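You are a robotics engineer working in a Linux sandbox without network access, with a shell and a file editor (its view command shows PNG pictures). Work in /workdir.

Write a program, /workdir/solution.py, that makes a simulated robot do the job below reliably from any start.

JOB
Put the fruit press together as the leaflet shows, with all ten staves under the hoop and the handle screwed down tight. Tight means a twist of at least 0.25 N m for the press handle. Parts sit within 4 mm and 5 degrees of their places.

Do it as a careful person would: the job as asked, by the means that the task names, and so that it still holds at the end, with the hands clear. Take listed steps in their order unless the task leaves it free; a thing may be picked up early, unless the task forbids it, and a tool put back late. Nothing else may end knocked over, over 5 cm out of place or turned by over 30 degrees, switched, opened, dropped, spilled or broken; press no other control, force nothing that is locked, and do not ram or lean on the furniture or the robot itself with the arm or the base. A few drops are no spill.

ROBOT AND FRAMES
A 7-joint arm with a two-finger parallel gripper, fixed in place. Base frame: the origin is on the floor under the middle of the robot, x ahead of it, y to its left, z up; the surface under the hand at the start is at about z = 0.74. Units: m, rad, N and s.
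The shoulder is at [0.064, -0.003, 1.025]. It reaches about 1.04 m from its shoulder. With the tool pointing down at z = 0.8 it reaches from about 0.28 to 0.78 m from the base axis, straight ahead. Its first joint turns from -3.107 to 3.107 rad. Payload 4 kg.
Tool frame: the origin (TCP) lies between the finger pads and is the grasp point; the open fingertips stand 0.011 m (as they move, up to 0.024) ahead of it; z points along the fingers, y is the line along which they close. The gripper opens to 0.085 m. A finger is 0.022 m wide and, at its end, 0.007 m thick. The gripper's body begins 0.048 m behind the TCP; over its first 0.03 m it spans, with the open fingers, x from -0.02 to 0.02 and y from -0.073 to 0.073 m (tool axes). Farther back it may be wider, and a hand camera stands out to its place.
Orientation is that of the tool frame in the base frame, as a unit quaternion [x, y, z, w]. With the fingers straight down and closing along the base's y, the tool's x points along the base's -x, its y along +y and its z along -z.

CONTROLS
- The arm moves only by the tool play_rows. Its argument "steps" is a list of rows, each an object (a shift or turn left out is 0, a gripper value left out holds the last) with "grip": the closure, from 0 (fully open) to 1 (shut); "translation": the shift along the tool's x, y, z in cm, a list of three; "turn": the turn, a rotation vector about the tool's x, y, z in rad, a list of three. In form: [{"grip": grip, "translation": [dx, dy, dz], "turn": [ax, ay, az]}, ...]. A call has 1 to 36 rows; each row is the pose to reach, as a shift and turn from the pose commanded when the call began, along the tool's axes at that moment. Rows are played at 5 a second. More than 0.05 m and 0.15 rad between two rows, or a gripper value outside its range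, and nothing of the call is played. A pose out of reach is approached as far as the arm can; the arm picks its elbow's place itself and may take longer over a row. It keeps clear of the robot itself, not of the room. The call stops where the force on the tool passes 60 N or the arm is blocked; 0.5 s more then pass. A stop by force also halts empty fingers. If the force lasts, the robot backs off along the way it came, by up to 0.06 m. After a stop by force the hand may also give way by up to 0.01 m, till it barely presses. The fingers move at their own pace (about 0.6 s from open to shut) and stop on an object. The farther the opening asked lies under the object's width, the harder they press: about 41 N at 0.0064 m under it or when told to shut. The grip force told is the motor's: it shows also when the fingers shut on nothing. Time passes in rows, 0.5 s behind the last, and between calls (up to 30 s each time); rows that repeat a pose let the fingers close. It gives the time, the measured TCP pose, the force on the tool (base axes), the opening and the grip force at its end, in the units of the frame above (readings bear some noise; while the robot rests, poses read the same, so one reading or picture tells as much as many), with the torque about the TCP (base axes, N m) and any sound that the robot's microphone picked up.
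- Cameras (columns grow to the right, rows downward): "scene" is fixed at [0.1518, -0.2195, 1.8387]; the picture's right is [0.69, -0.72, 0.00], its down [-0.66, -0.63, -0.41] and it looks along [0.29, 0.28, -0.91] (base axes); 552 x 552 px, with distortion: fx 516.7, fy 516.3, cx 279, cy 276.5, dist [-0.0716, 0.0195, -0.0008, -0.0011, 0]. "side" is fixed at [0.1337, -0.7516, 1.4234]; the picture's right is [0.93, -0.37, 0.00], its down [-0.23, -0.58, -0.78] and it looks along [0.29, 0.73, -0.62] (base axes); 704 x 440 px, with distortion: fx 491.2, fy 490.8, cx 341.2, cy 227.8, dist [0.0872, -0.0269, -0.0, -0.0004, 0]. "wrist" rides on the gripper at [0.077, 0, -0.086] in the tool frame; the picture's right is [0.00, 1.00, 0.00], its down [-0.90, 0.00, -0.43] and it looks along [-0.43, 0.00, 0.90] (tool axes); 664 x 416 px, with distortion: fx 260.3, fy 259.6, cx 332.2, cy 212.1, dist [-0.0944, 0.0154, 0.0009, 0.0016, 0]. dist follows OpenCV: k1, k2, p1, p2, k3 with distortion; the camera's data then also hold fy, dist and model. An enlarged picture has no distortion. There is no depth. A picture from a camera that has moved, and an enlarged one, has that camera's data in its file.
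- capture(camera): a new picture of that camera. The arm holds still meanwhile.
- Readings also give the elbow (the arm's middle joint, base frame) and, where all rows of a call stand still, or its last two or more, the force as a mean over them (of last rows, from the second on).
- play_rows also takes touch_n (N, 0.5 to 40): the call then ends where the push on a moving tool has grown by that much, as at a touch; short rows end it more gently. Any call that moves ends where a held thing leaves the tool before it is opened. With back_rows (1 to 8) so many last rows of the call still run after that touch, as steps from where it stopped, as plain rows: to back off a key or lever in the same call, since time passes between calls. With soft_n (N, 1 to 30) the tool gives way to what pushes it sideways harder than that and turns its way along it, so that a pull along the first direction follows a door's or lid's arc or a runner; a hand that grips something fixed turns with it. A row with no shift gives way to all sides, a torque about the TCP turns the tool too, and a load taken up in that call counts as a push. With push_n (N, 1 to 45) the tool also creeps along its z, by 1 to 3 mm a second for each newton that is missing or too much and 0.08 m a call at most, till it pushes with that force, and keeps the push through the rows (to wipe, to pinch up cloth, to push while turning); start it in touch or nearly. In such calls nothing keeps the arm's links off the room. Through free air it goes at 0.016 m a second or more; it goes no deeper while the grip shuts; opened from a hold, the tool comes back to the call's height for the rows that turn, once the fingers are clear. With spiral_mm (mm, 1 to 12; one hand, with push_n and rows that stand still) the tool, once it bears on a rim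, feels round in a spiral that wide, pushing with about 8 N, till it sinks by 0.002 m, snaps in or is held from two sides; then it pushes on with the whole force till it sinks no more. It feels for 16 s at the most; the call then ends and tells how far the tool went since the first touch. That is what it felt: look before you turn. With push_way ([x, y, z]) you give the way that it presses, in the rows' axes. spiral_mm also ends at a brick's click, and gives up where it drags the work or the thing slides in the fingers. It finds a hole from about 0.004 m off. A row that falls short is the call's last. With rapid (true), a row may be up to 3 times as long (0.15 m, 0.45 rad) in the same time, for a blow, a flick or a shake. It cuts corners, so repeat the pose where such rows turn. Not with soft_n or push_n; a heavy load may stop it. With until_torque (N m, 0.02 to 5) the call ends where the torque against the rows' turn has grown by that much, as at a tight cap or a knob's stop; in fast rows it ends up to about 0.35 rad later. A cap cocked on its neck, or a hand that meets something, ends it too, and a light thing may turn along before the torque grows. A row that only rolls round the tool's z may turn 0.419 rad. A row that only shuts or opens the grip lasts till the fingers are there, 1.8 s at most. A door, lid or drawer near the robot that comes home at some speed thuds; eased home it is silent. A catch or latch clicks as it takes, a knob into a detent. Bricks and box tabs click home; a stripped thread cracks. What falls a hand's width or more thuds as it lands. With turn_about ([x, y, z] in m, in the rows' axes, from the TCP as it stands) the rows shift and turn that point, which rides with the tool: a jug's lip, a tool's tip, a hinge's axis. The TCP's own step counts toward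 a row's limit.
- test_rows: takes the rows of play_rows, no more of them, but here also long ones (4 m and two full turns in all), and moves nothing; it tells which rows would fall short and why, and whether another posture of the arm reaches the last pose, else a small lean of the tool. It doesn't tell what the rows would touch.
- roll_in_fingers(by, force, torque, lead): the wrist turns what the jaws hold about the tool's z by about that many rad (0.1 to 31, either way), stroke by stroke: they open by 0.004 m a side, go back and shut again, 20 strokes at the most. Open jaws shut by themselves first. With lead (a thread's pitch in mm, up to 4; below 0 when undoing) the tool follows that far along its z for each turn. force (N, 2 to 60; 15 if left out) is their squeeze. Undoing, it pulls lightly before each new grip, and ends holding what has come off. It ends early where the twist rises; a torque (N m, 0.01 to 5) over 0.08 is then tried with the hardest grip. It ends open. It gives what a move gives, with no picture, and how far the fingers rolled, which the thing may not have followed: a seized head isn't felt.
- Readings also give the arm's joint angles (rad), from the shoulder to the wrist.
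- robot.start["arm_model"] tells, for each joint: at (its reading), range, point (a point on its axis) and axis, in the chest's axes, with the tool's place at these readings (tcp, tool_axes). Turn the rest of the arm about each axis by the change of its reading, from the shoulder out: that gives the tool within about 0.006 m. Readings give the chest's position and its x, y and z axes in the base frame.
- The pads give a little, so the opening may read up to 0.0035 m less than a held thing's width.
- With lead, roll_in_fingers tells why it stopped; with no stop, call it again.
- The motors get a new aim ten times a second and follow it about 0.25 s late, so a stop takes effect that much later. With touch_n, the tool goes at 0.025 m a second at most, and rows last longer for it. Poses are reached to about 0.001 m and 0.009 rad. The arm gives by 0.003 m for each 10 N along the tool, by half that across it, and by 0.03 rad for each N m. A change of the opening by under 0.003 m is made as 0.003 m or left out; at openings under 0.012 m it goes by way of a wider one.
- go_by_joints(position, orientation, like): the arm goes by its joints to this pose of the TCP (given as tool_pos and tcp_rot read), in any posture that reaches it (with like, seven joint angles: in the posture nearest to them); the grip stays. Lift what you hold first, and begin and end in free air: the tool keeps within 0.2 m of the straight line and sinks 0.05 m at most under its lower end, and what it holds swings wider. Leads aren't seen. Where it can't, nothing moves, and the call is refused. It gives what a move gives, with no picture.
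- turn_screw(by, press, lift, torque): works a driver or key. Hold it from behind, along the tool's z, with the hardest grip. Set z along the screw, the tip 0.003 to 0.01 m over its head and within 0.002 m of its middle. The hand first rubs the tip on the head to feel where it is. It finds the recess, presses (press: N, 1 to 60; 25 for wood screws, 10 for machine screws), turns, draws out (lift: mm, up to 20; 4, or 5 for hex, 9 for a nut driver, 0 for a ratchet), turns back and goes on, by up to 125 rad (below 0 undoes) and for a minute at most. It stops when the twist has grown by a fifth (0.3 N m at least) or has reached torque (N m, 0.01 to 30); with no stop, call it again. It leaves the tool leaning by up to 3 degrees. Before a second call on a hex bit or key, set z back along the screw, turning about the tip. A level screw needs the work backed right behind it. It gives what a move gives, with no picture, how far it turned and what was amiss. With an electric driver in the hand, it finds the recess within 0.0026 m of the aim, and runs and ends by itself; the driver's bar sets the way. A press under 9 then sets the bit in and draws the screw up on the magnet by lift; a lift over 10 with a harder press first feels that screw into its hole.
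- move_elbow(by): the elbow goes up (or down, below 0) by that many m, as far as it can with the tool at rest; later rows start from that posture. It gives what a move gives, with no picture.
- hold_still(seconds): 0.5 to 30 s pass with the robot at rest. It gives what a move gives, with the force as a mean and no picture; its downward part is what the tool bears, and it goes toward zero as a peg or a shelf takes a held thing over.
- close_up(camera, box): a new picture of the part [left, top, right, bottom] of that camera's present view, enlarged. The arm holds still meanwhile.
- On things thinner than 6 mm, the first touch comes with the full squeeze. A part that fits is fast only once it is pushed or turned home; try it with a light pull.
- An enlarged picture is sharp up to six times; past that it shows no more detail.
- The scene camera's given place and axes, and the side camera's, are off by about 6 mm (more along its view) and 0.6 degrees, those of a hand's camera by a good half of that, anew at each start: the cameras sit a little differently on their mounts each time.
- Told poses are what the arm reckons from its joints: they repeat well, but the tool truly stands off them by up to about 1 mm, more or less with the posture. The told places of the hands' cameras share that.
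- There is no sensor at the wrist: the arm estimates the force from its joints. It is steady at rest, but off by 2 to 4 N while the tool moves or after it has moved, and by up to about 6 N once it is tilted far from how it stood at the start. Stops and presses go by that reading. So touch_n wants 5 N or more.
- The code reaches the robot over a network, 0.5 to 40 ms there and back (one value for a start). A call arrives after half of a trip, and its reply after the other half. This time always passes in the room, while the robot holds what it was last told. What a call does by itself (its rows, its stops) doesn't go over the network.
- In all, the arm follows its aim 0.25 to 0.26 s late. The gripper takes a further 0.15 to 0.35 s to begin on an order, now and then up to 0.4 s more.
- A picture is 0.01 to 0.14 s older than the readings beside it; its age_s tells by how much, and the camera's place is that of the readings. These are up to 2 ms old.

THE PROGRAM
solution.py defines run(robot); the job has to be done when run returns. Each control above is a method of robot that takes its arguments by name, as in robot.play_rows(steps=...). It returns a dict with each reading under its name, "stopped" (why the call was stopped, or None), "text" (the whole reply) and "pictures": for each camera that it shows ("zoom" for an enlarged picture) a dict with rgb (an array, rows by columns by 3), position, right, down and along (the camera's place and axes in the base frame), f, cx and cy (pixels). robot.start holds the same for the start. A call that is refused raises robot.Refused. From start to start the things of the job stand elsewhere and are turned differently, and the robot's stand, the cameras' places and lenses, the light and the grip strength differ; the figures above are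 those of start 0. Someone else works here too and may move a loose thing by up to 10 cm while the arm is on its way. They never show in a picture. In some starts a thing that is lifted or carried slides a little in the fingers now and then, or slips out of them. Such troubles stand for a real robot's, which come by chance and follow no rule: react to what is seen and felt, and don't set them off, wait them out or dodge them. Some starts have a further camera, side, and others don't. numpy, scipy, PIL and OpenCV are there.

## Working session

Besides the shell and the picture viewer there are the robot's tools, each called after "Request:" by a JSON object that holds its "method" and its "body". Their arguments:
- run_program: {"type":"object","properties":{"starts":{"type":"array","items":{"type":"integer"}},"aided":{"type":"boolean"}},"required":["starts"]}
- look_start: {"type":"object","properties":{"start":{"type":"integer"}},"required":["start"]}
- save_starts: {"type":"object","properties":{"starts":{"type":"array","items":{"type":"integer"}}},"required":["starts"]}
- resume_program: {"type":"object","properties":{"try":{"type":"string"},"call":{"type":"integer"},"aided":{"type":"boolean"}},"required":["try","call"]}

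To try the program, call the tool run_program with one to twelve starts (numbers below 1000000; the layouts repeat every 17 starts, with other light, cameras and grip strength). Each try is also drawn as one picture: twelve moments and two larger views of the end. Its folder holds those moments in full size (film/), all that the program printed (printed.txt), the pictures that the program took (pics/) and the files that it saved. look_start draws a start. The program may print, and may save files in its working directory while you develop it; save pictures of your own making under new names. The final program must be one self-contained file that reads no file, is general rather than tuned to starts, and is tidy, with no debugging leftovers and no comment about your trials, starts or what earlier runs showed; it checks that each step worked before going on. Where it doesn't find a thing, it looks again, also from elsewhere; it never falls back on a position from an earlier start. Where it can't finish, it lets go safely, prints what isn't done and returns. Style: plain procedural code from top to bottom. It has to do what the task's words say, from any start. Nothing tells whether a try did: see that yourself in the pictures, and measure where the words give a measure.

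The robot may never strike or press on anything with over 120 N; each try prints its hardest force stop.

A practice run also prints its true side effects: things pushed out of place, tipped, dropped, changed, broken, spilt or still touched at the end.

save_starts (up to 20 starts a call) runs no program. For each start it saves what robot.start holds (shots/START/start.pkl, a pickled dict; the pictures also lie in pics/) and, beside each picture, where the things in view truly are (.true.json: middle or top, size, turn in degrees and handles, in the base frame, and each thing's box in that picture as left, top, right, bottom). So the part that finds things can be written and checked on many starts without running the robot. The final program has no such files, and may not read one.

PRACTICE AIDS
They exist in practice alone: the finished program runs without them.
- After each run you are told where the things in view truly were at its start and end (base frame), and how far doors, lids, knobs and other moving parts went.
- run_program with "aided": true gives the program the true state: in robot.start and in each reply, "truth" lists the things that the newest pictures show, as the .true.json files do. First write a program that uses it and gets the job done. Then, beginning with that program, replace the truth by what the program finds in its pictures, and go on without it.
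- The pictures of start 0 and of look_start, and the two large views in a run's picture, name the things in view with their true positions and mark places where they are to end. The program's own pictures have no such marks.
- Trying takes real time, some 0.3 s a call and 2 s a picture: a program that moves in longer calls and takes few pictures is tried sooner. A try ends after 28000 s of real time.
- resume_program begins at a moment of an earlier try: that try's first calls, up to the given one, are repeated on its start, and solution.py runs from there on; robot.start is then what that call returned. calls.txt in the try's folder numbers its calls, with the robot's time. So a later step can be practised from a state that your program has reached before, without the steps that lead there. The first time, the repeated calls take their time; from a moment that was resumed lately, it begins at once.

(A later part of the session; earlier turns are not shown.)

```bash
cd /workdir/dev && cat src/60_plan.py src/70_act.py src/90_main.py
```

```text
# ---------------------------------------------------------------- planning

FINGER_ROOM = 0.011
UPSIDE_DOWN = np.diag([1.0, -1.0, -1.0])


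def obstacles(point, without):
    points = np.vstack([state.clutter] + [to_world(thing, thing.shape.hull)
                                          for thing in state.things if thing is not without])
    return points[norm((points - point)[:, :2]) < 0.3]


def clearance(hand, opening, points):
    return distance_to_boxes(hand_boxes(opening), to_local(hand, points)).min(initial=1.0)


def clears_table(hand, opening):
    boxes, slope = hand_boxes(opening), hand.axes[2] * [1, 0, 1]
    lowest = hand.position[2] + (boxes * slope).min(1).sum(1) - boxes[:, 1, 1] * abs(hand.axes[2, 1]) - state.table
    return lowest[0] > 0.0005 and lowest[2:].min() > 0.008


def lean_of(pose):
    return np.arccos(np.clip(-pose.axes[2, 2], -1, 1))


def hand_for(grip, pose):
    """Where the hand has to be so that a thing held in this grip has that pose."""
    axes = pose.axes @ grip.axes.T
    return SimpleNamespace(position=pose.position - axes @ grip.position, axes=axes)


def raised(pose, height):
    return SimpleNamespace(position=pose.position + height * UP, axes=pose.axes)


def holds(shape):
    """The ways to take a shape, in its own axes: (hand's axes, point that the fingers pass, width, depth)."""
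    top, all_round = shape.height * UP, np.arange(24) * np.pi / 12
    if shape is HANDLE:
        return [(hand_axes(yaw), top, 0.032, 0.016) for yaw in (0, np.pi)]
    if shape is HOOP:
        return [(hand_axes(yaw), top + side * 0.072 * heading(yaw + np.pi / 2), 0.014, 0.009)
                for yaw in all_round for side in (-1, 1)]
    if shape is not STAVE:
        _, radius, bottom, _ = shape.rings[-1]
        return [(hand_axes(yaw), top, 2 * radius, min(shape.height - bottom - 0.0018, 0.016)) for yaw in all_round]
    ways = []
    for quarter in range(4):
        width, thickness = (0.012, 0.032) if quarter % 2 else (0.032, 0.012)
        axes = hand_axes(quarter * np.pi / 2)
        ways.append((axes, top, width, 0.016))
        for side in (-1, 1):
            sideways = axes @ turn([0.0, side * np.pi / 2, 0.0])
            ways += [(sideways, along * UP - thickness / 2 * sideways[:, 2], width, depth)
                     for along in (0.015, 0.0475, 0.08) for depth in (min(thickness - 0.0013, 0.018), 0.008)]
    return ways


def grasps(thing):
    """The grasps that the arm can reach and that leave room for the hand, cheapest first."""
    points, own, found = obstacles(thing.position, thing), to_world(thing, thing.shape.hull), []
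    ways = [way for way in holds(thing.shape) if thing.axes[2] @ way[0][:, 2] < -0.5]
    for pitch in np.arange(-0.2, 0.75 if stands(thing) else 1.05, 0.1):
        options = []
        for straight, top, width, depth in ways:
            axes, opening = straight @ turn([0.0, pitch, 0.0]), width + FINGER_ROOM
            sunk = depth - (0.004 if thing.shape is HOOP else 0.011) * abs(np.sin(pitch))
            place = top + 0.25 * sunk * straight[:, 2] + axes[:, 2] * (0.75 * sunk / np.cos(pitch) - fingertip(width))
            hand = SimpleNamespace(position=to_world(thing, place), axes=thing.axes @ axes)
            if (sunk > 0.0015 and clears_table(hand, width) and clearance(hand, opening, own) > 0.001
                    and all(reachable(hand.position + lift * UP, hand.axes) for lift in (0.0, 0.04))):
                room = clearance(hand, opening, points)
                if room > 0.003:
                    cost = (lean_of(hand) / 2 + 60 * max(0.018 - room, 0) + 0.08 * wrist_turn(hand)
                            + 40 * max(0.0107 - depth, 0) + state.doubt * state.chance.random())
                    options.append(SimpleNamespace(grip=relative(hand, thing), width=width, cost=cost, axes=hand.axes))
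        found += sorted(options, key=lambda grasp: grasp.cost)[:8]
    return sorted(found, key=lambda grasp: grasp.cost)


def wrist_turn(hand):
    return abs(posture(hand.position, hand.axes)[6])


def plan(thing, choices, goals):
    """The cheapest grasp and goal that go together, with the height from which the thing is let go."""
    best = None
    for grasp in choices:
        options = []
        for goal in goals if not best or grasp.cost < best.cost else []:
            hand = hand_for(grasp.grip, goal)
            if (lean_of(hand) < goal.most_lean and grasp.width < goal.most_width
                    and clears_table(raised(hand, goal.most_gap), grasp.width)
                    and all(reachable(hand.position + lift * UP, hand.axes) for lift in (0.0, goal.entry + 0.004))):
                spin = norm(turn_vector(hand.axes @ grasp.axes.T))
                options.append((grasp.cost + goal.cost + lean_of(hand) / 2 + 0.05 * spin + 0.08 * wrist_turn(hand),
                                hand, goal))
        for cost, hand, goal in sorted(options, key=lambda option: option[0])[:8]:
            points = obstacles(goal.position, thing)
            points = points[points[:, 2] > hand.position[2] - 0.08]
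            for gap in np.arange(0, goal.most_gap + 1e-6, 0.002):
                if best and cost + 30 * gap >= best.cost:
                    break
                high = raised(hand, gap)
                if clears_table(high, grasp.width) and clearance(high, grasp.width + 0.008, points) > goal.room:
                    best = SimpleNamespace(thing=thing, grasp=grasp, goal=goal, gap=gap, cost=cost + 30 * gap)
    return best


def make_goal(position, axes, entry=0.0, enough=-0.005, most_gap=0.0, room=0.004, **others):
    """A place for a thing.

    The thing enters it from so high above, and is safe once it has sunk by
    enough; the hand may let go short of the place by a gap.
    """
    others = {"on_press": True, "most_lean": 1.05, "most_width": FULL_OPENING, "cost": 0.0, **others}
    return SimpleNamespace(position=position, axes=axes, entry=entry, enough=enough, most_gap=most_gap, room=room,
                           **others)


def on_press(shape):
    return [thing for thing in state.things if thing.placed and thing.shape is shape]


def stack_height():
    return PAN_FLOOR + sum(thing.shape.height for shape in (PLATE, DISC, BLOCK, COLLAR) for thing in on_press(shape))


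def goals_on_press(shape):
    if shape is STAVE:
        goals = []
        for k in range(2, 7) if len(on_press(STAVE)) < 5 else range(7, 12):
            yaw = state.spout + (k + 0.5) * np.pi / 5
            pocket = state.pan.position + POCKET_RADIUS * heading(yaw) + (PAN_FLOOR - POCKET_DEPTH) * UP
            if all(norm(pocket - stave.position) > 0.02 for stave in on_press(STAVE)):
                goals += [make_goal(pocket, turn(UP * (yaw + flip)), POCKET_DEPTH, 0.011,
                                    most_lean=0.32, most_width=0.02) for flip in (0, np.pi)]
        return goals
    if shape is HOOP:
        height, limits = PAN_FLOOR - POCKET_DEPTH + STAVE.height - 0.014, (0.014, 0.005, 0.006, 0.0005)
    elif shape is HANDLE:
        height, limits = SPINDLE_TOP - THREAD_START, (THREAD_START, 0.0045, 0.0, 0.004)
    else:
        height, limits = stack_height(), (SPINDLE_TOP - stack_height(), 0.011, 0.06, 0.006)
    return [make_goal(state.pan.position + height * UP, turn(UP * k * np.pi / 12), *limits) for k in range(24)]


def goals_on_table(thing, lying=False):
    """Roomy spots within easy reach, on the part of the table over which the parts were spread."""
    spots = np.array([[x, y, state.table] for x in np.arange(0.3, 0.72, 0.02) for y in np.arange(-0.5, 0.6, 0.02)])
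    spots = spots[state.spread.find_simplex(spots[:, :2]) >= 0]
    points = np.vstack([state.clutter] + [to_world(other, other.shape.hull) for other in state.things])
    rooms = cKDTree(points[:, :2]).query(spots[:, :2])[0] - (0.05 if lying else thing.shape.radius)
    costs = 10 * np.maximum(0.07 - rooms, 0) + 2 * abs(norm((spots - SHOULDER)[:, :2]) - 0.48) + 9 * (rooms < 0.012)
    goals = []
    while len(goals) < 100 and costs.min() < 9:
        spot, cost = spots[np.argmin(costs)], costs.min()
        costs[norm(spots - spot) < 0.08] = 9
        if lying:
            attitudes = [turn(UP * (bearing(spot - SHOULDER) + side)) @ turn([0.0, np.pi / 2, 0.0]) @ turn(UP * roll)
                         for side in (-np.pi / 2, np.pi / 2) for roll in np.arange(4) * np.pi / 2]
        else:
            attitudes = [turn(UP * k * np.pi / 6) @ flip for k in range(12)
                         for flip in (np.eye(3), UPSIDE_DOWN)[:1 + (thing.shape is STAVE and not stands(thing))]]
        for axes in attitudes:
            position = spot - axes[:, 2] * [1, 1, 0] * thing.shape.height / 2 - UP * (thing.shape.hull @ axes[2]).min()
            goals.append(make_goal(position, axes, most_gap=0.004 * lying, on_press=False, cost=cost))
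    return goals


# ---------------------------------------------------------------- handling

NUDGES = 0.0016 * np.array([[0, 0, 0], [0, 0, 0], [1, 0, 0], [-1, 0, 0], [0, 1, 0], [0, -1, 0]])


def go_to(hand, step=SLOW, **options):
    return move((hand.position, hand.axes, step), **options)


def pick(thing, grasp):
    """Looks at a thing from close above, takes it, and lifts it clear."""
    hover = raised(hand_for(grasp.grip, thing), 0.04)
    travel(hover.position, hover.axes, grasp.width + FINGER_ROOM)
    view = look_at(thing)
    dbg_state('pick', thing); before = thing.position.copy()
    quality = locate([view], thing, 0.005, 0.1)
    dbg('pick', thing.shape.name, before, (thing.position - before) * 1000, round(quality, 2))
    if quality < 0.55:
        raise Trouble(f"the {thing.shape.name} is not where it was seen")
    hand = hand_for(grasp.grip, thing)
    if not move((hand.position + 0.025 * UP, hand.axes, 0.005), (hand.position, hand.axes, 0.005), touch_n=8):
        if state.position[2] - hand.position[2] > 0.002:
            raise Trouble(f"the fingers met something on the way to the {thing.shape.name}")
    set_opening(0.0)
    dbg('grip', state.opening, state.reply['grasp_force'], (state.position - hand.position) * 1000, state.reply['ft_force'])
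    if not grasp.width - 0.004 < state.opening < grasp.width + 0.003:
        raise Trouble(f"the fingers did not close on the {thing.shape.name}")
    state.held, state.grip, state.width = thing, grasp.grip, state.opening
    if not go_to(raised(state, 0.03), 0.006):
        raise Trouble(f"the {thing.shape.name} does not come free")


def measure_grip():
    """Sees how the held thing lies in the fingers, in which it may have slid."""
    thing = state.held
    view = look_at(thing)
    pads = SimpleNamespace(position=to_world(state, (fingertip(state.width) - 0.006) * UP), axes=state.axes)
    dbg_state('held', thing); before = relative(pads, thing)
    give = 0.004 if thing.shape is STAVE else 0.015
    fits = []
    for shift, pitch in ((0.0015, 0.02), (0.005, 0.06), (0.01, 0.2), (0.01, 0.2)):
        slack = np.array([shift, 0.0005, shift, give, pitch, give])
        if fits:
            search([view], thing, pads, slack, shift / 8)
        quality = refine([view], thing, pads, slack, [0.001, 0.0007, 0.0005, 0.0004, 0.0003])
        fits.append((quality - 0.04 * len(fits), relative(state, thing)))
    quality, grip = max(fits, key=lambda fit: fit[0])
    if quality > 0.5:
        state.grip = grip
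    note(state.reply)
    dbg('held', (relative(pads, thing).position - before.position) * 1000, turn_vector(relative(pads, thing).axes @ before.axes.T), np.round([f[0] for f in fits], 2))
    return quality


def sight_pan():
    """The shift that makes the pan's known place agree with what the camera sees from here."""
    pan, known = state.pan, state.pan.position.copy()
    slack = np.array([0.001, 0.001, 0, 0, 0, 0])
    quality = refine([look_at(pan)], pan, level_pivot(pan), slack, [0.001, 0.0006, 0.0004])
    shift, pan.position = pan.position - known, known
    dbg('panshift', shift * 1000, round(quality, 2))
    return shift if quality > 0.4 else np.zeros(3)


def lower(goal, gap):
    """Lowers the held thing into its place; where it catches, lifts it, looks again and retries."""
    thing, clear = state.held, goal.entry + 0.005
    for nudge in NUDGES:
        measure_grip()
        hand = hand_for(state.grip, goal)
        if thing.position[2] - goal.position[2] > clear + 0.02:
            go_to(raised(hand, thing.position[2] - goal.position[2]), 0.004)
        if not go_to(raised(hand, clear), 0.005, touch_n=8):
            dbg('caught high', (thing.position - goal.position) * 1000)
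            go_to(raised(state, 0.025))
            continue
        aim = SimpleNamespace(position=goal.position + nudge + (sight_pan() if goal.on_press else 0), axes=goal.axes)
        measure_grip()
        hand = hand_for(state.grip, aim)
        dbg('over', (thing.position - aim.position) * 1000, turn_vector(thing.axes @ goal.axes.T))
        move(*[(hand.position + height * UP, hand.axes, step) for height, step in
               ((clear, 0.002), (max(goal.entry - 0.005, gap), 0.0015), (gap, 0.004))], touch_n=8)
        dbg('down', (thing.position - aim.position) * 1000, turn_vector(thing.axes @ goal.axes.T), state.reply['ft_force'])
        if goal.position[2] + goal.entry - thing.position[2] > goal.enough:
            return
        go_to(raised(state, 0.008), 0.004)
    raise Trouble(f"the {thing.shape.name} does not go into its place")


def put(goal, gap):
    """Takes the held thing to its place, lets go, and sees that it stays there."""
    thing = state.held
    high = raised(hand_for(state.grip, goal), STAVE.height + 0.012 if thing.shape is STAVE else goal.entry + 0.015)
    travel(high.position, high.axes)
    lower(goal, gap)
    state.held = None
    set_opening(state.width + 0.009)
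    rise(state.position[2] - state.table + 0.05)
    thing.position, thing.axes = goal.position, goal.axes
    view = look_at(thing)
    dbg_state('after', thing)
    if not is_at([view], thing, goal):
        raise Trouble(f"the {thing.shape.name} is not where it was put")
    thing.placed = goal.on_press
    right_way_up(thing)


def carry(plans):
    """Carries out the cheapest of some plans; False if there is none."""
    best = min(filter(None, plans), key=lambda each: each.cost, default=None)
    if best:
        dbg('plan', best.thing.shape.name, 'press' if best.goal.on_press else best.goal.position, round(best.cost, 2), 'lean', round(lean_of(best.grasp), 2), round(lean_of(hand_for(best.grasp.grip, best.goal)), 2), 'gap', best.gap, 'width', best.grasp.width)
        dbg_scene()
        pick(best.thing, best.grasp)
        put(best.goal, best.gap)
    return bool(best)


def stand_up(thing):
    """Stands a fallen thing on the table; a stave may first have to be laid where the hand can tip it."""
    if thing.shape is STAVE and not plan(thing, grasps(thing), goals_on_table(thing)):
        carry([plan(thing, grasps(thing), goals_on_table(thing, lying=True))])
    return carry([plan(thing, grasps(thing), goals_on_table(thing))])


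def fit_part(shape):
    """Takes a loose part of this shape to the press, by way of a handier spot if need be."""
    fallen = [thing for thing in state.things if not thing.placed and not stands(thing)]
    for thing in sorted(fallen, key=lambda thing: -middle_of(thing)[2]):
        stand_up(thing)
    loose = [thing for thing in state.things if thing.shape is shape and not thing.placed and stands(thing)]
    for _ in range(2):
        choices = [(thing, grasps(thing)) for thing in loose]
        if carry([plan(thing, ways, goals_on_press(shape)) for thing, ways in choices]):
            return
        if not carry([plan(thing, ways, goals_on_table(thing)) for thing, ways in choices]):
            break
    raise Trouble(f"no {shape.name} is to be seen where the hand can get at it")


def set_down(thing):
    """Sets the held thing down on a free spot of the table, however it lies in the fingers."""
    rise(SPINDLE_TOP + 0.125)
    measure_grip()
    grasp = SimpleNamespace(grip=state.grip, width=state.width, axes=state.axes, cost=0.0)
    best = plan(thing, [grasp], goals_on_table(thing)) or plan(thing, [grasp], goals_on_table(thing, lying=True))
    if best:
        put(best.goal, best.gap)


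def free_hand():
    """Sets down whatever the hand still holds, by touch if nothing else serves, and takes the hand up."""
    state.width = note(state.robot.hold_still(seconds=0.5))["width"]
    if state.held and state.opening > 0.005:
        with suppress(Trouble):
            set_down(state.held)
    holding, state.held = state.held and state.opening > 0.005, None
    if holding:
        go_to(raised(state, state.table + 0.025 - state.position[2]), 0.005, touch_n=8)
    if state.reply["grasp_force"] > 5:
        set_opening(state.opening + 0.009)
    rise(SPINDLE_TOP + 0.125)


# -------------------------------------------------------------- the handle

HUB_OPENING = 0.046


def twist(angle, row):
    """Turns the gripped handle, bearing down lightly; True if it resists with the goal torque."""
    count = int(np.ceil(abs(angle) / row))
    rows = [{"turn": [0.0, 0.0, angle * (k + 1) / count]} for k in range(count)]
    reply = note(state.robot.play_rows(steps=rows, push_n=5, until_torque=GOAL_TORQUE))
    dbg('twist', state.position - state.pan.position, bearing(state.axes[:, 0]), reply['ft_torque'], reply['ft_force'], reply['width'], reply.get('heard'))
    return "torque" in (reply["stopped"] or "")


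def sight_handle(handle):
    """Finds how high the handle is on the spindle, and which way it points."""
    view, place, fits = look_at(handle, 0.03), handle.position, []
    slack = np.array([0.001, 0.001, 0.003, 0.02, 0.02, 0.12])
    for yaw in np.arange(16) * np.pi / 16:
        handle.position, handle.axes = place, turn(UP * yaw)
        search([view], handle, level_pivot(handle), slack, 0.0007)
        quality = refine([view], handle, level_pivot(handle), slack, [0.001, 0.0007, 0.0005, 0.0004])
        fits.append((quality, handle.position[2], bearing(handle.axes[:, 0])))
    quality, height, yaw = max(fits)
    dbg('handle', round((height - state.table) * 1000, 1), round(yaw, 3), round(quality, 2))
    handle.position, handle.axes = np.r_[place[:2], height if quality > 0.6 else place[2]], turn(UP * yaw)
    if quality <= 0.6:
        raise Trouble("the handle is not to be seen on the spindle")


def grip_on_handle(handle, way):
    """The hand's pose on the handle's hub from which the wrist can turn far that way."""
    start = bearing(handle.position - SHOULDER) + way * 1.2
    return SimpleNamespace(position=handle.position + (HANDLE.height - 0.016 + fingertip(0.032)) * UP,
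                           axes=hand_axes(start + wrap(bearing(handle.axes[:, 0]) - start, np.pi)))


def half_turn(handle, way):
    """Turns the handle by half a turn, clockwise for way 1; True if it resists twice over."""
    hand = grip_on_handle(handle, way)
    if not (go_to(raised(hand, 0.03)) and go_to(hand, 0.005, touch_n=8)):
        raise Trouble("the fingers met something on the way to the handle")
    set_opening(0.0)
    if abs(state.opening - 0.032) > 0.004:
        raise Trouble("the fingers did not close on the handle")
    stroke = min(np.pi, 2.7 + way * posture(hand.position, hand.axes)[6])
    resists = twist(way * stroke, 0.2) and twist(way * 0.6, 0.04)
    set_opening(HUB_OPENING)
    rise(hand.position[2] - state.table + 0.03)
    sight_handle(handle)
    return resists


def screw_down(handle):
    """Screws the handle down until it is tight on the collar; where it binds higher up, backs it off once."""
    hover = raised(grip_on_handle(handle, 1), 0.03)
    travel(hover.position, hover.axes, HUB_OPENING)
    sight_handle(handle)
    for backed_off in (False, True):
        if backed_off:
            half_turn(handle, -1)
            half_turn(handle, -1)
        if not any(half_turn(handle, 1) for _ in range(14)):
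            raise Trouble("the handle turns without getting tight")
        if handle.position[2] - state.table < stack_height() + 0.0025:
            return
    raise Trouble("the handle binds above the collar")


# ----------------------------------------------------------------- the job

def begin(robot):
    state.robot, state.held, state.things, state.pan, state.spread = robot, None, [], None, None
    state.mount, state.table, state.chance, state.doubt = np.zeros(6), 0.74, np.random.default_rng(0), 0.0
    note(robot.start)
    picture = robot.start["pictures"]["wrist"]
    state.lens = relative(state, SimpleNamespace(
        position=np.array(picture["position"]),
        axes=np.column_stack([picture["right"], picture["down"], picture["along"]])))
    state.lens.focal, state.lens.centre = picture["f"], np.array([picture["cx"], picture["cy"]])
    state.lens.size = np.array(picture["rgb"].shape[1::-1])


def parts_to_fit():
    return [shape for shape, count in ASSEMBLY for _ in range(count - len(on_press(shape)))]


def run(robot):
    begin(robot)
    setbacks, least_left, tight = 0, np.inf, False
    while not tight and setbacks < MOST_SETBACKS:
        try:
            free_hand()
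            views = survey(0.15 * (setbacks % 3 - 1) if setbacks else 0.0)
            if not state.pan:
                find_pan(views)
            find_parts(views)
            dbg(save_world())
            while parts_to_fit():
                fit_part(parts_to_fit()[0])
            screw_down(on_press(HANDLE)[0])
            tight = True
        except (Trouble, robot.Refused) as trouble:
            print(f"Setback: {trouble}.")
            dbg('TROUBLE', trouble, state.position, state.opening, state.reply.get('heard')); dbg_look()
            setbacks = setbacks + 1 if len(parts_to_fit()) >= least_left else 1
            least_left = min(least_left, len(parts_to_fit()))
            state.doubt = 0.2 * (setbacks - 1)
    for _ in range(3):
        try:
            free_hand()
            break
        except (Trouble, robot.Refused) as trouble:
            print(f"Setback: {trouble}.")
    if tight:
        print("The press is put together and its handle is tight.")
    else:
        print("Not done:", ", ".join([f"fit {shape.name}" for shape in parts_to_fit()] + ["tighten handle"]))
```

```bash
cd /workdir/dev && cat hook.py lib.py build.py d.sh mkres.py; ls /workdir /workdir/runs | head -80; df -h /workdir | tail -1
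```

```text
# ---- development hook
import pickle as _pk, time as _tm
_run = run
_LOG = []
_F = open('dbg.txt', 'w')
class _Spy:
    def __init__(s, r):
        s.r = r; s.start = r.start; s.Refused = r.Refused
    def __getattr__(s, n):
        f = getattr(s.r, n)
        def g(**k):
            r = f(**k)
            e = {a: b for a, b in r.items() if a != 'pictures'}
            e['pictures'] = {a: {x: y for x, y in b.items() if x != 'rgb'} for a, b in r.get('pictures', {}).items()}
            _LOG.append((n, k, e))
            if r.get('stopped'): print('  [call %d stopped: %s]' % (len(_LOG), r['stopped']), file=_F)
            return r
        return g
def dbg(*a):
    print('%3d %5.1f' % (len(_LOG), state.reply['t']), *a, flush=True, file=_F)
_ST = []
def dbg_state(tag, thing):
    T = state.things + ([] if any(t is thing for t in state.things) else [thing])
    _ST.append(dict(tag=tag, call=len(_LOG), things=[(t.shape.name, t.position.copy(), t.axes.copy(), t.placed) for t in T], index=[t is thing for t in T].index(True), mount=state.mount.copy(), white=state.white, clutter=None))
    _pk.dump(_ST, open('states.pkl', 'wb'))
def save_world():
    _pk.dump(dict(things=[(t.shape.name,t.position,t.axes,t.placed) for t in state.things],clutter=state.clutter,mount=state.mount,white=state.white,spout=state.spout,spread=state.spread.points[np.unique(state.spread.convex_hull)]),open('world_%d.pkl'%len(_LOG),'wb'))
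    return 'world saved'
def dbg_scene():
    state.robot.capture(camera='scene')
def dbg_look():
    dbg_scene()
    look([0,0,664,416])
def run(robot):
    np.set_printoptions(precision=4, suppress=True, linewidth=200)
    t = _tm.time(); c = _tm.process_time()
    try:
        _run(_Spy(robot))
    finally:
        _pk.dump(({a: b for a, b in robot.start.items() if a != 'pictures'}, _LOG), open('log.pkl', 'wb'))
        print('real %.0f cpu %.0f' % (_tm.time() - t, _tm.process_time() - c))
import glob,pickle,json,os,time
for _f in sorted(glob.glob('/workdir/dev/src/*.py')): exec(compile(open(_f).read(),_f,'exec'))
np.set_printoptions(precision=4,suppress=True,linewidth=200)
def dbg(*a): print(*a)
TRUTH=pickle.load(open('/workdir/dev/truth.pkl','rb'))
def load_views(d,sel=None,fmin=0):
    """views of a run folder, by call number"""
    st,L=pickle.load(open(d+'/log.pkl','rb')); V={}
    for f,n in zip(sorted(glob.glob(d+'/pics/*zoom.png'),key=lambda f:int(os.path.basename(f).split('_')[0])),[i+1 for i,l in enumerate(L) if l[0]=='close_up']):
        if sel is not None and n not in sel: continue
        j=json.load(open(f[:-3]+'json'))
        if j['f']<fmin: continue
        j['rgb']=cv2.imread(f)[:,:,::-1]; note([l[2] for l in L[:n] if 'tool_pos' in l[2]][-1]); V[n]=make_view(j)
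    return V
def survey_views(k): return list(load_views(glob.glob(f'/workdir/runs/00[78]_start{k}')[0],fmin=350).values())
def overlay(v,things,g=0.7,sc=1.0):
    im=(255*(v.rgb[:,:,::-1]/255.)**g).astype(np.uint8); im=cv2.resize(im,None,fx=sc,fy=sc,interpolation=cv2.INTER_CUBIC)
    for t in things:
        for u in (project(v,visible_edges(v,t)[0])+0.5)*sc-0.5: cv2.circle(im,(int(u[0]*16),int(u[1]*16)),14,(255,0,255),-1,cv2.LINE_AA,4)
    return im
def tile(ims,cols,out='/tmp/a.png'):
    H=max(i.shape[0] for i in ims);W=max(i.shape[1] for i in ims); M=np.zeros((-(-len(ims)//cols)*H,cols*W,3),np.uint8)
    for k,i in enumerate(ims): M[k//cols*H:k//cols*H+i.shape[0],k%cols*W:k%cols*W+i.shape[1]]=i
    cv2.imwrite(out,M)
state.held=None; state.mount=np.zeros(6); state.table=0.74; state.things=[]
NAMES={'oak stave':STAVE,'drain plate':PLATE,'pressing disc':DISC,'pressure block':BLOCK,'basket hoop':HOOP,'thrust collar':COLLAR}
SHAPES={s.name:s for s in (PAN,STAVE,PLATE,DISC,BLOCK,HOOP,COLLAR,HANDLE)}
def load_world(d):
    W=pickle.load(open(d+'/world.pkl','rb')); state.mount=W['mount']; state.white=W['white']; state.clutter=W['clutter']
    state.things=[make_thing(SHAPES[n],p,a) for n,p,a in W['things']]; state.pan=state.things[0]; state.pan.placed=True; state.table=state.pan.position[2]
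def dbg_state(*a): pass
def load_state(d,e):
    state.mount=e['mount']; state.white=e['white']; state.things=[make_thing(SHAPES[n],p,a) for n,p,a,_ in e['things']]
    for t,x in zip(state.things,e['things']): t.placed=x[3]
    state.pan=state.things[0]; state.table=state.pan.position[2]
    return load_views(d,[e['call']])[e['call']],state.things[e['index']]
def topmap(sc=1.0):
    im=np.full((780,520,3),255,np.uint8)
    def px(p): return tuple(((p[:2]-MAP_CORNER)/CELL).astype(int))
    for p in state.clutter: cv2.circle(im,px(p),1,(0,0,255) if p[2]>0.78 else (0,160,255),-1)
    for t in state.things:
        for p in to_world(t,t.shape.hull): cv2.circle(im,px(p),0,(0,0,0),-1)
    return cv2.resize(im[::-1],None,fx=sc,fy=sc)
def load_w(f):
    W=pickle.load(open(f,'rb')); state.mount=W['mount']; state.white=W['white']; state.clutter=W['clutter']; state.spout=W.get('spout',0.0)
    state.things=[make_thing(SHAPES[e[0]],e[1],e[2]) for e in W['things']]; state.pan=state.things[0]; state.table=state.pan.position[2]
    for t,e in zip(state.things,W['things']): t.placed=e[3] if len(e)>3 else t.shape is PAN
    state.spread=Delaunay(W['spread'] if 'spread' in W else np.vstack([to_world(t,t.shape.hull)[:,:2] for t in state.things]))
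state.chance=np.random.default_rng(0); state.doubt=0
def dbg_scene(): pass
import sys,glob,re
# build.py [final | extra files...]
s=''.join(open(f).read() for f in sorted(glob.glob('/workdir/dev/src/*.py')))
if sys.argv[1:]==['final']:
    s=''.join(l for l in s.splitlines(True) if not l.lstrip().startswith(('dbg(','dbg_')))
    s=s.rstrip()+'\n'
else:
    s+=''.join(open(f).read() for f in sys.argv[1:])+open('/workdir/dev/hook.py').read()
open('/workdir/solution.py','w').write(s); compile(s,'solution.py','exec'); print(len(s.splitlines()),'lines')
#!/bin/bash
# d.sh dir from to
grep -E '^ *[0-9]+ +[0-9.]+ ' /workdir/runs/$1/dbg.txt | awk -v a=$2 -v b=$3 '$1>=a && $1<=b' | tr -s ' ' | cut -c1-150
# mkres.py run_dir [state index] -> res.py : restores the world for resume_program
import sys,pickle,base64,zlib,numpy as np
d='/workdir/runs/'+sys.argv[1]
W=pickle.load(open(d+'/world.pkl','rb'))
W['clutter']=W['clutter'].astype(np.float32)
if len(sys.argv)>2:
    S=[e for e in pickle.load(open(d+'/states.pkl','rb')) if e['call']<=int(sys.argv[2])]
    W['things']=S[-1]['things']; W['mount']=S[-1]['mount']
blob=base64.b64encode(zlib.compress(pickle.dumps(W))).decode()
open('res.py','w').write('''
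def restore(robot):
    import pickle,base64,zlib
    W=pickle.loads(zlib.decompress(base64.b64decode(%r)))
    r=robot.hold_still(seconds=0.5); r['pictures']=robot.capture(camera='wrist')['pictures']; robot.start=r
    begin(robot)
    SH={s.name:s for s in (PAN,STAVE,PLATE,DISC,BLOCK,HOOP,COLLAR,HANDLE)}
    state.mount=W['mount']; state.white=W['white']; state.clutter=W['clutter'].astype(float); state.spout=W['spout']
    state.things=[make_thing(SH[e[0]],e[1],e[2]) for e in W['things']]; state.pan=state.things[0]; state.table=state.pan.position[2]
    for t in state.things: t.placed=bool(norm((t.position-state.pan.position)[:2])<0.08)
'''%blob)
/workdir:
dev
pics
runs
shots
solution.py
start0

/workdir/runs:
002_start0
003_start0
004_start0
005_start0
006_start8
006_start9
007_start0
007_start1
007_start10
007_start11
007_start2
007_start3
007_start4
007_start5
007_start6
007_start7
007_start8
007_start9
008_start12
008_start13
008_start14
008_start15
008_start16
009_start0
009_start12
009_start13
009_start7
010_start0
010_start13
011_start0
011_start13
011_start24
011_start25
011_start26
011_start27
012_start26
013_start26
014_start26
/dev/vda        252G  2.2G   79G   3% /
```

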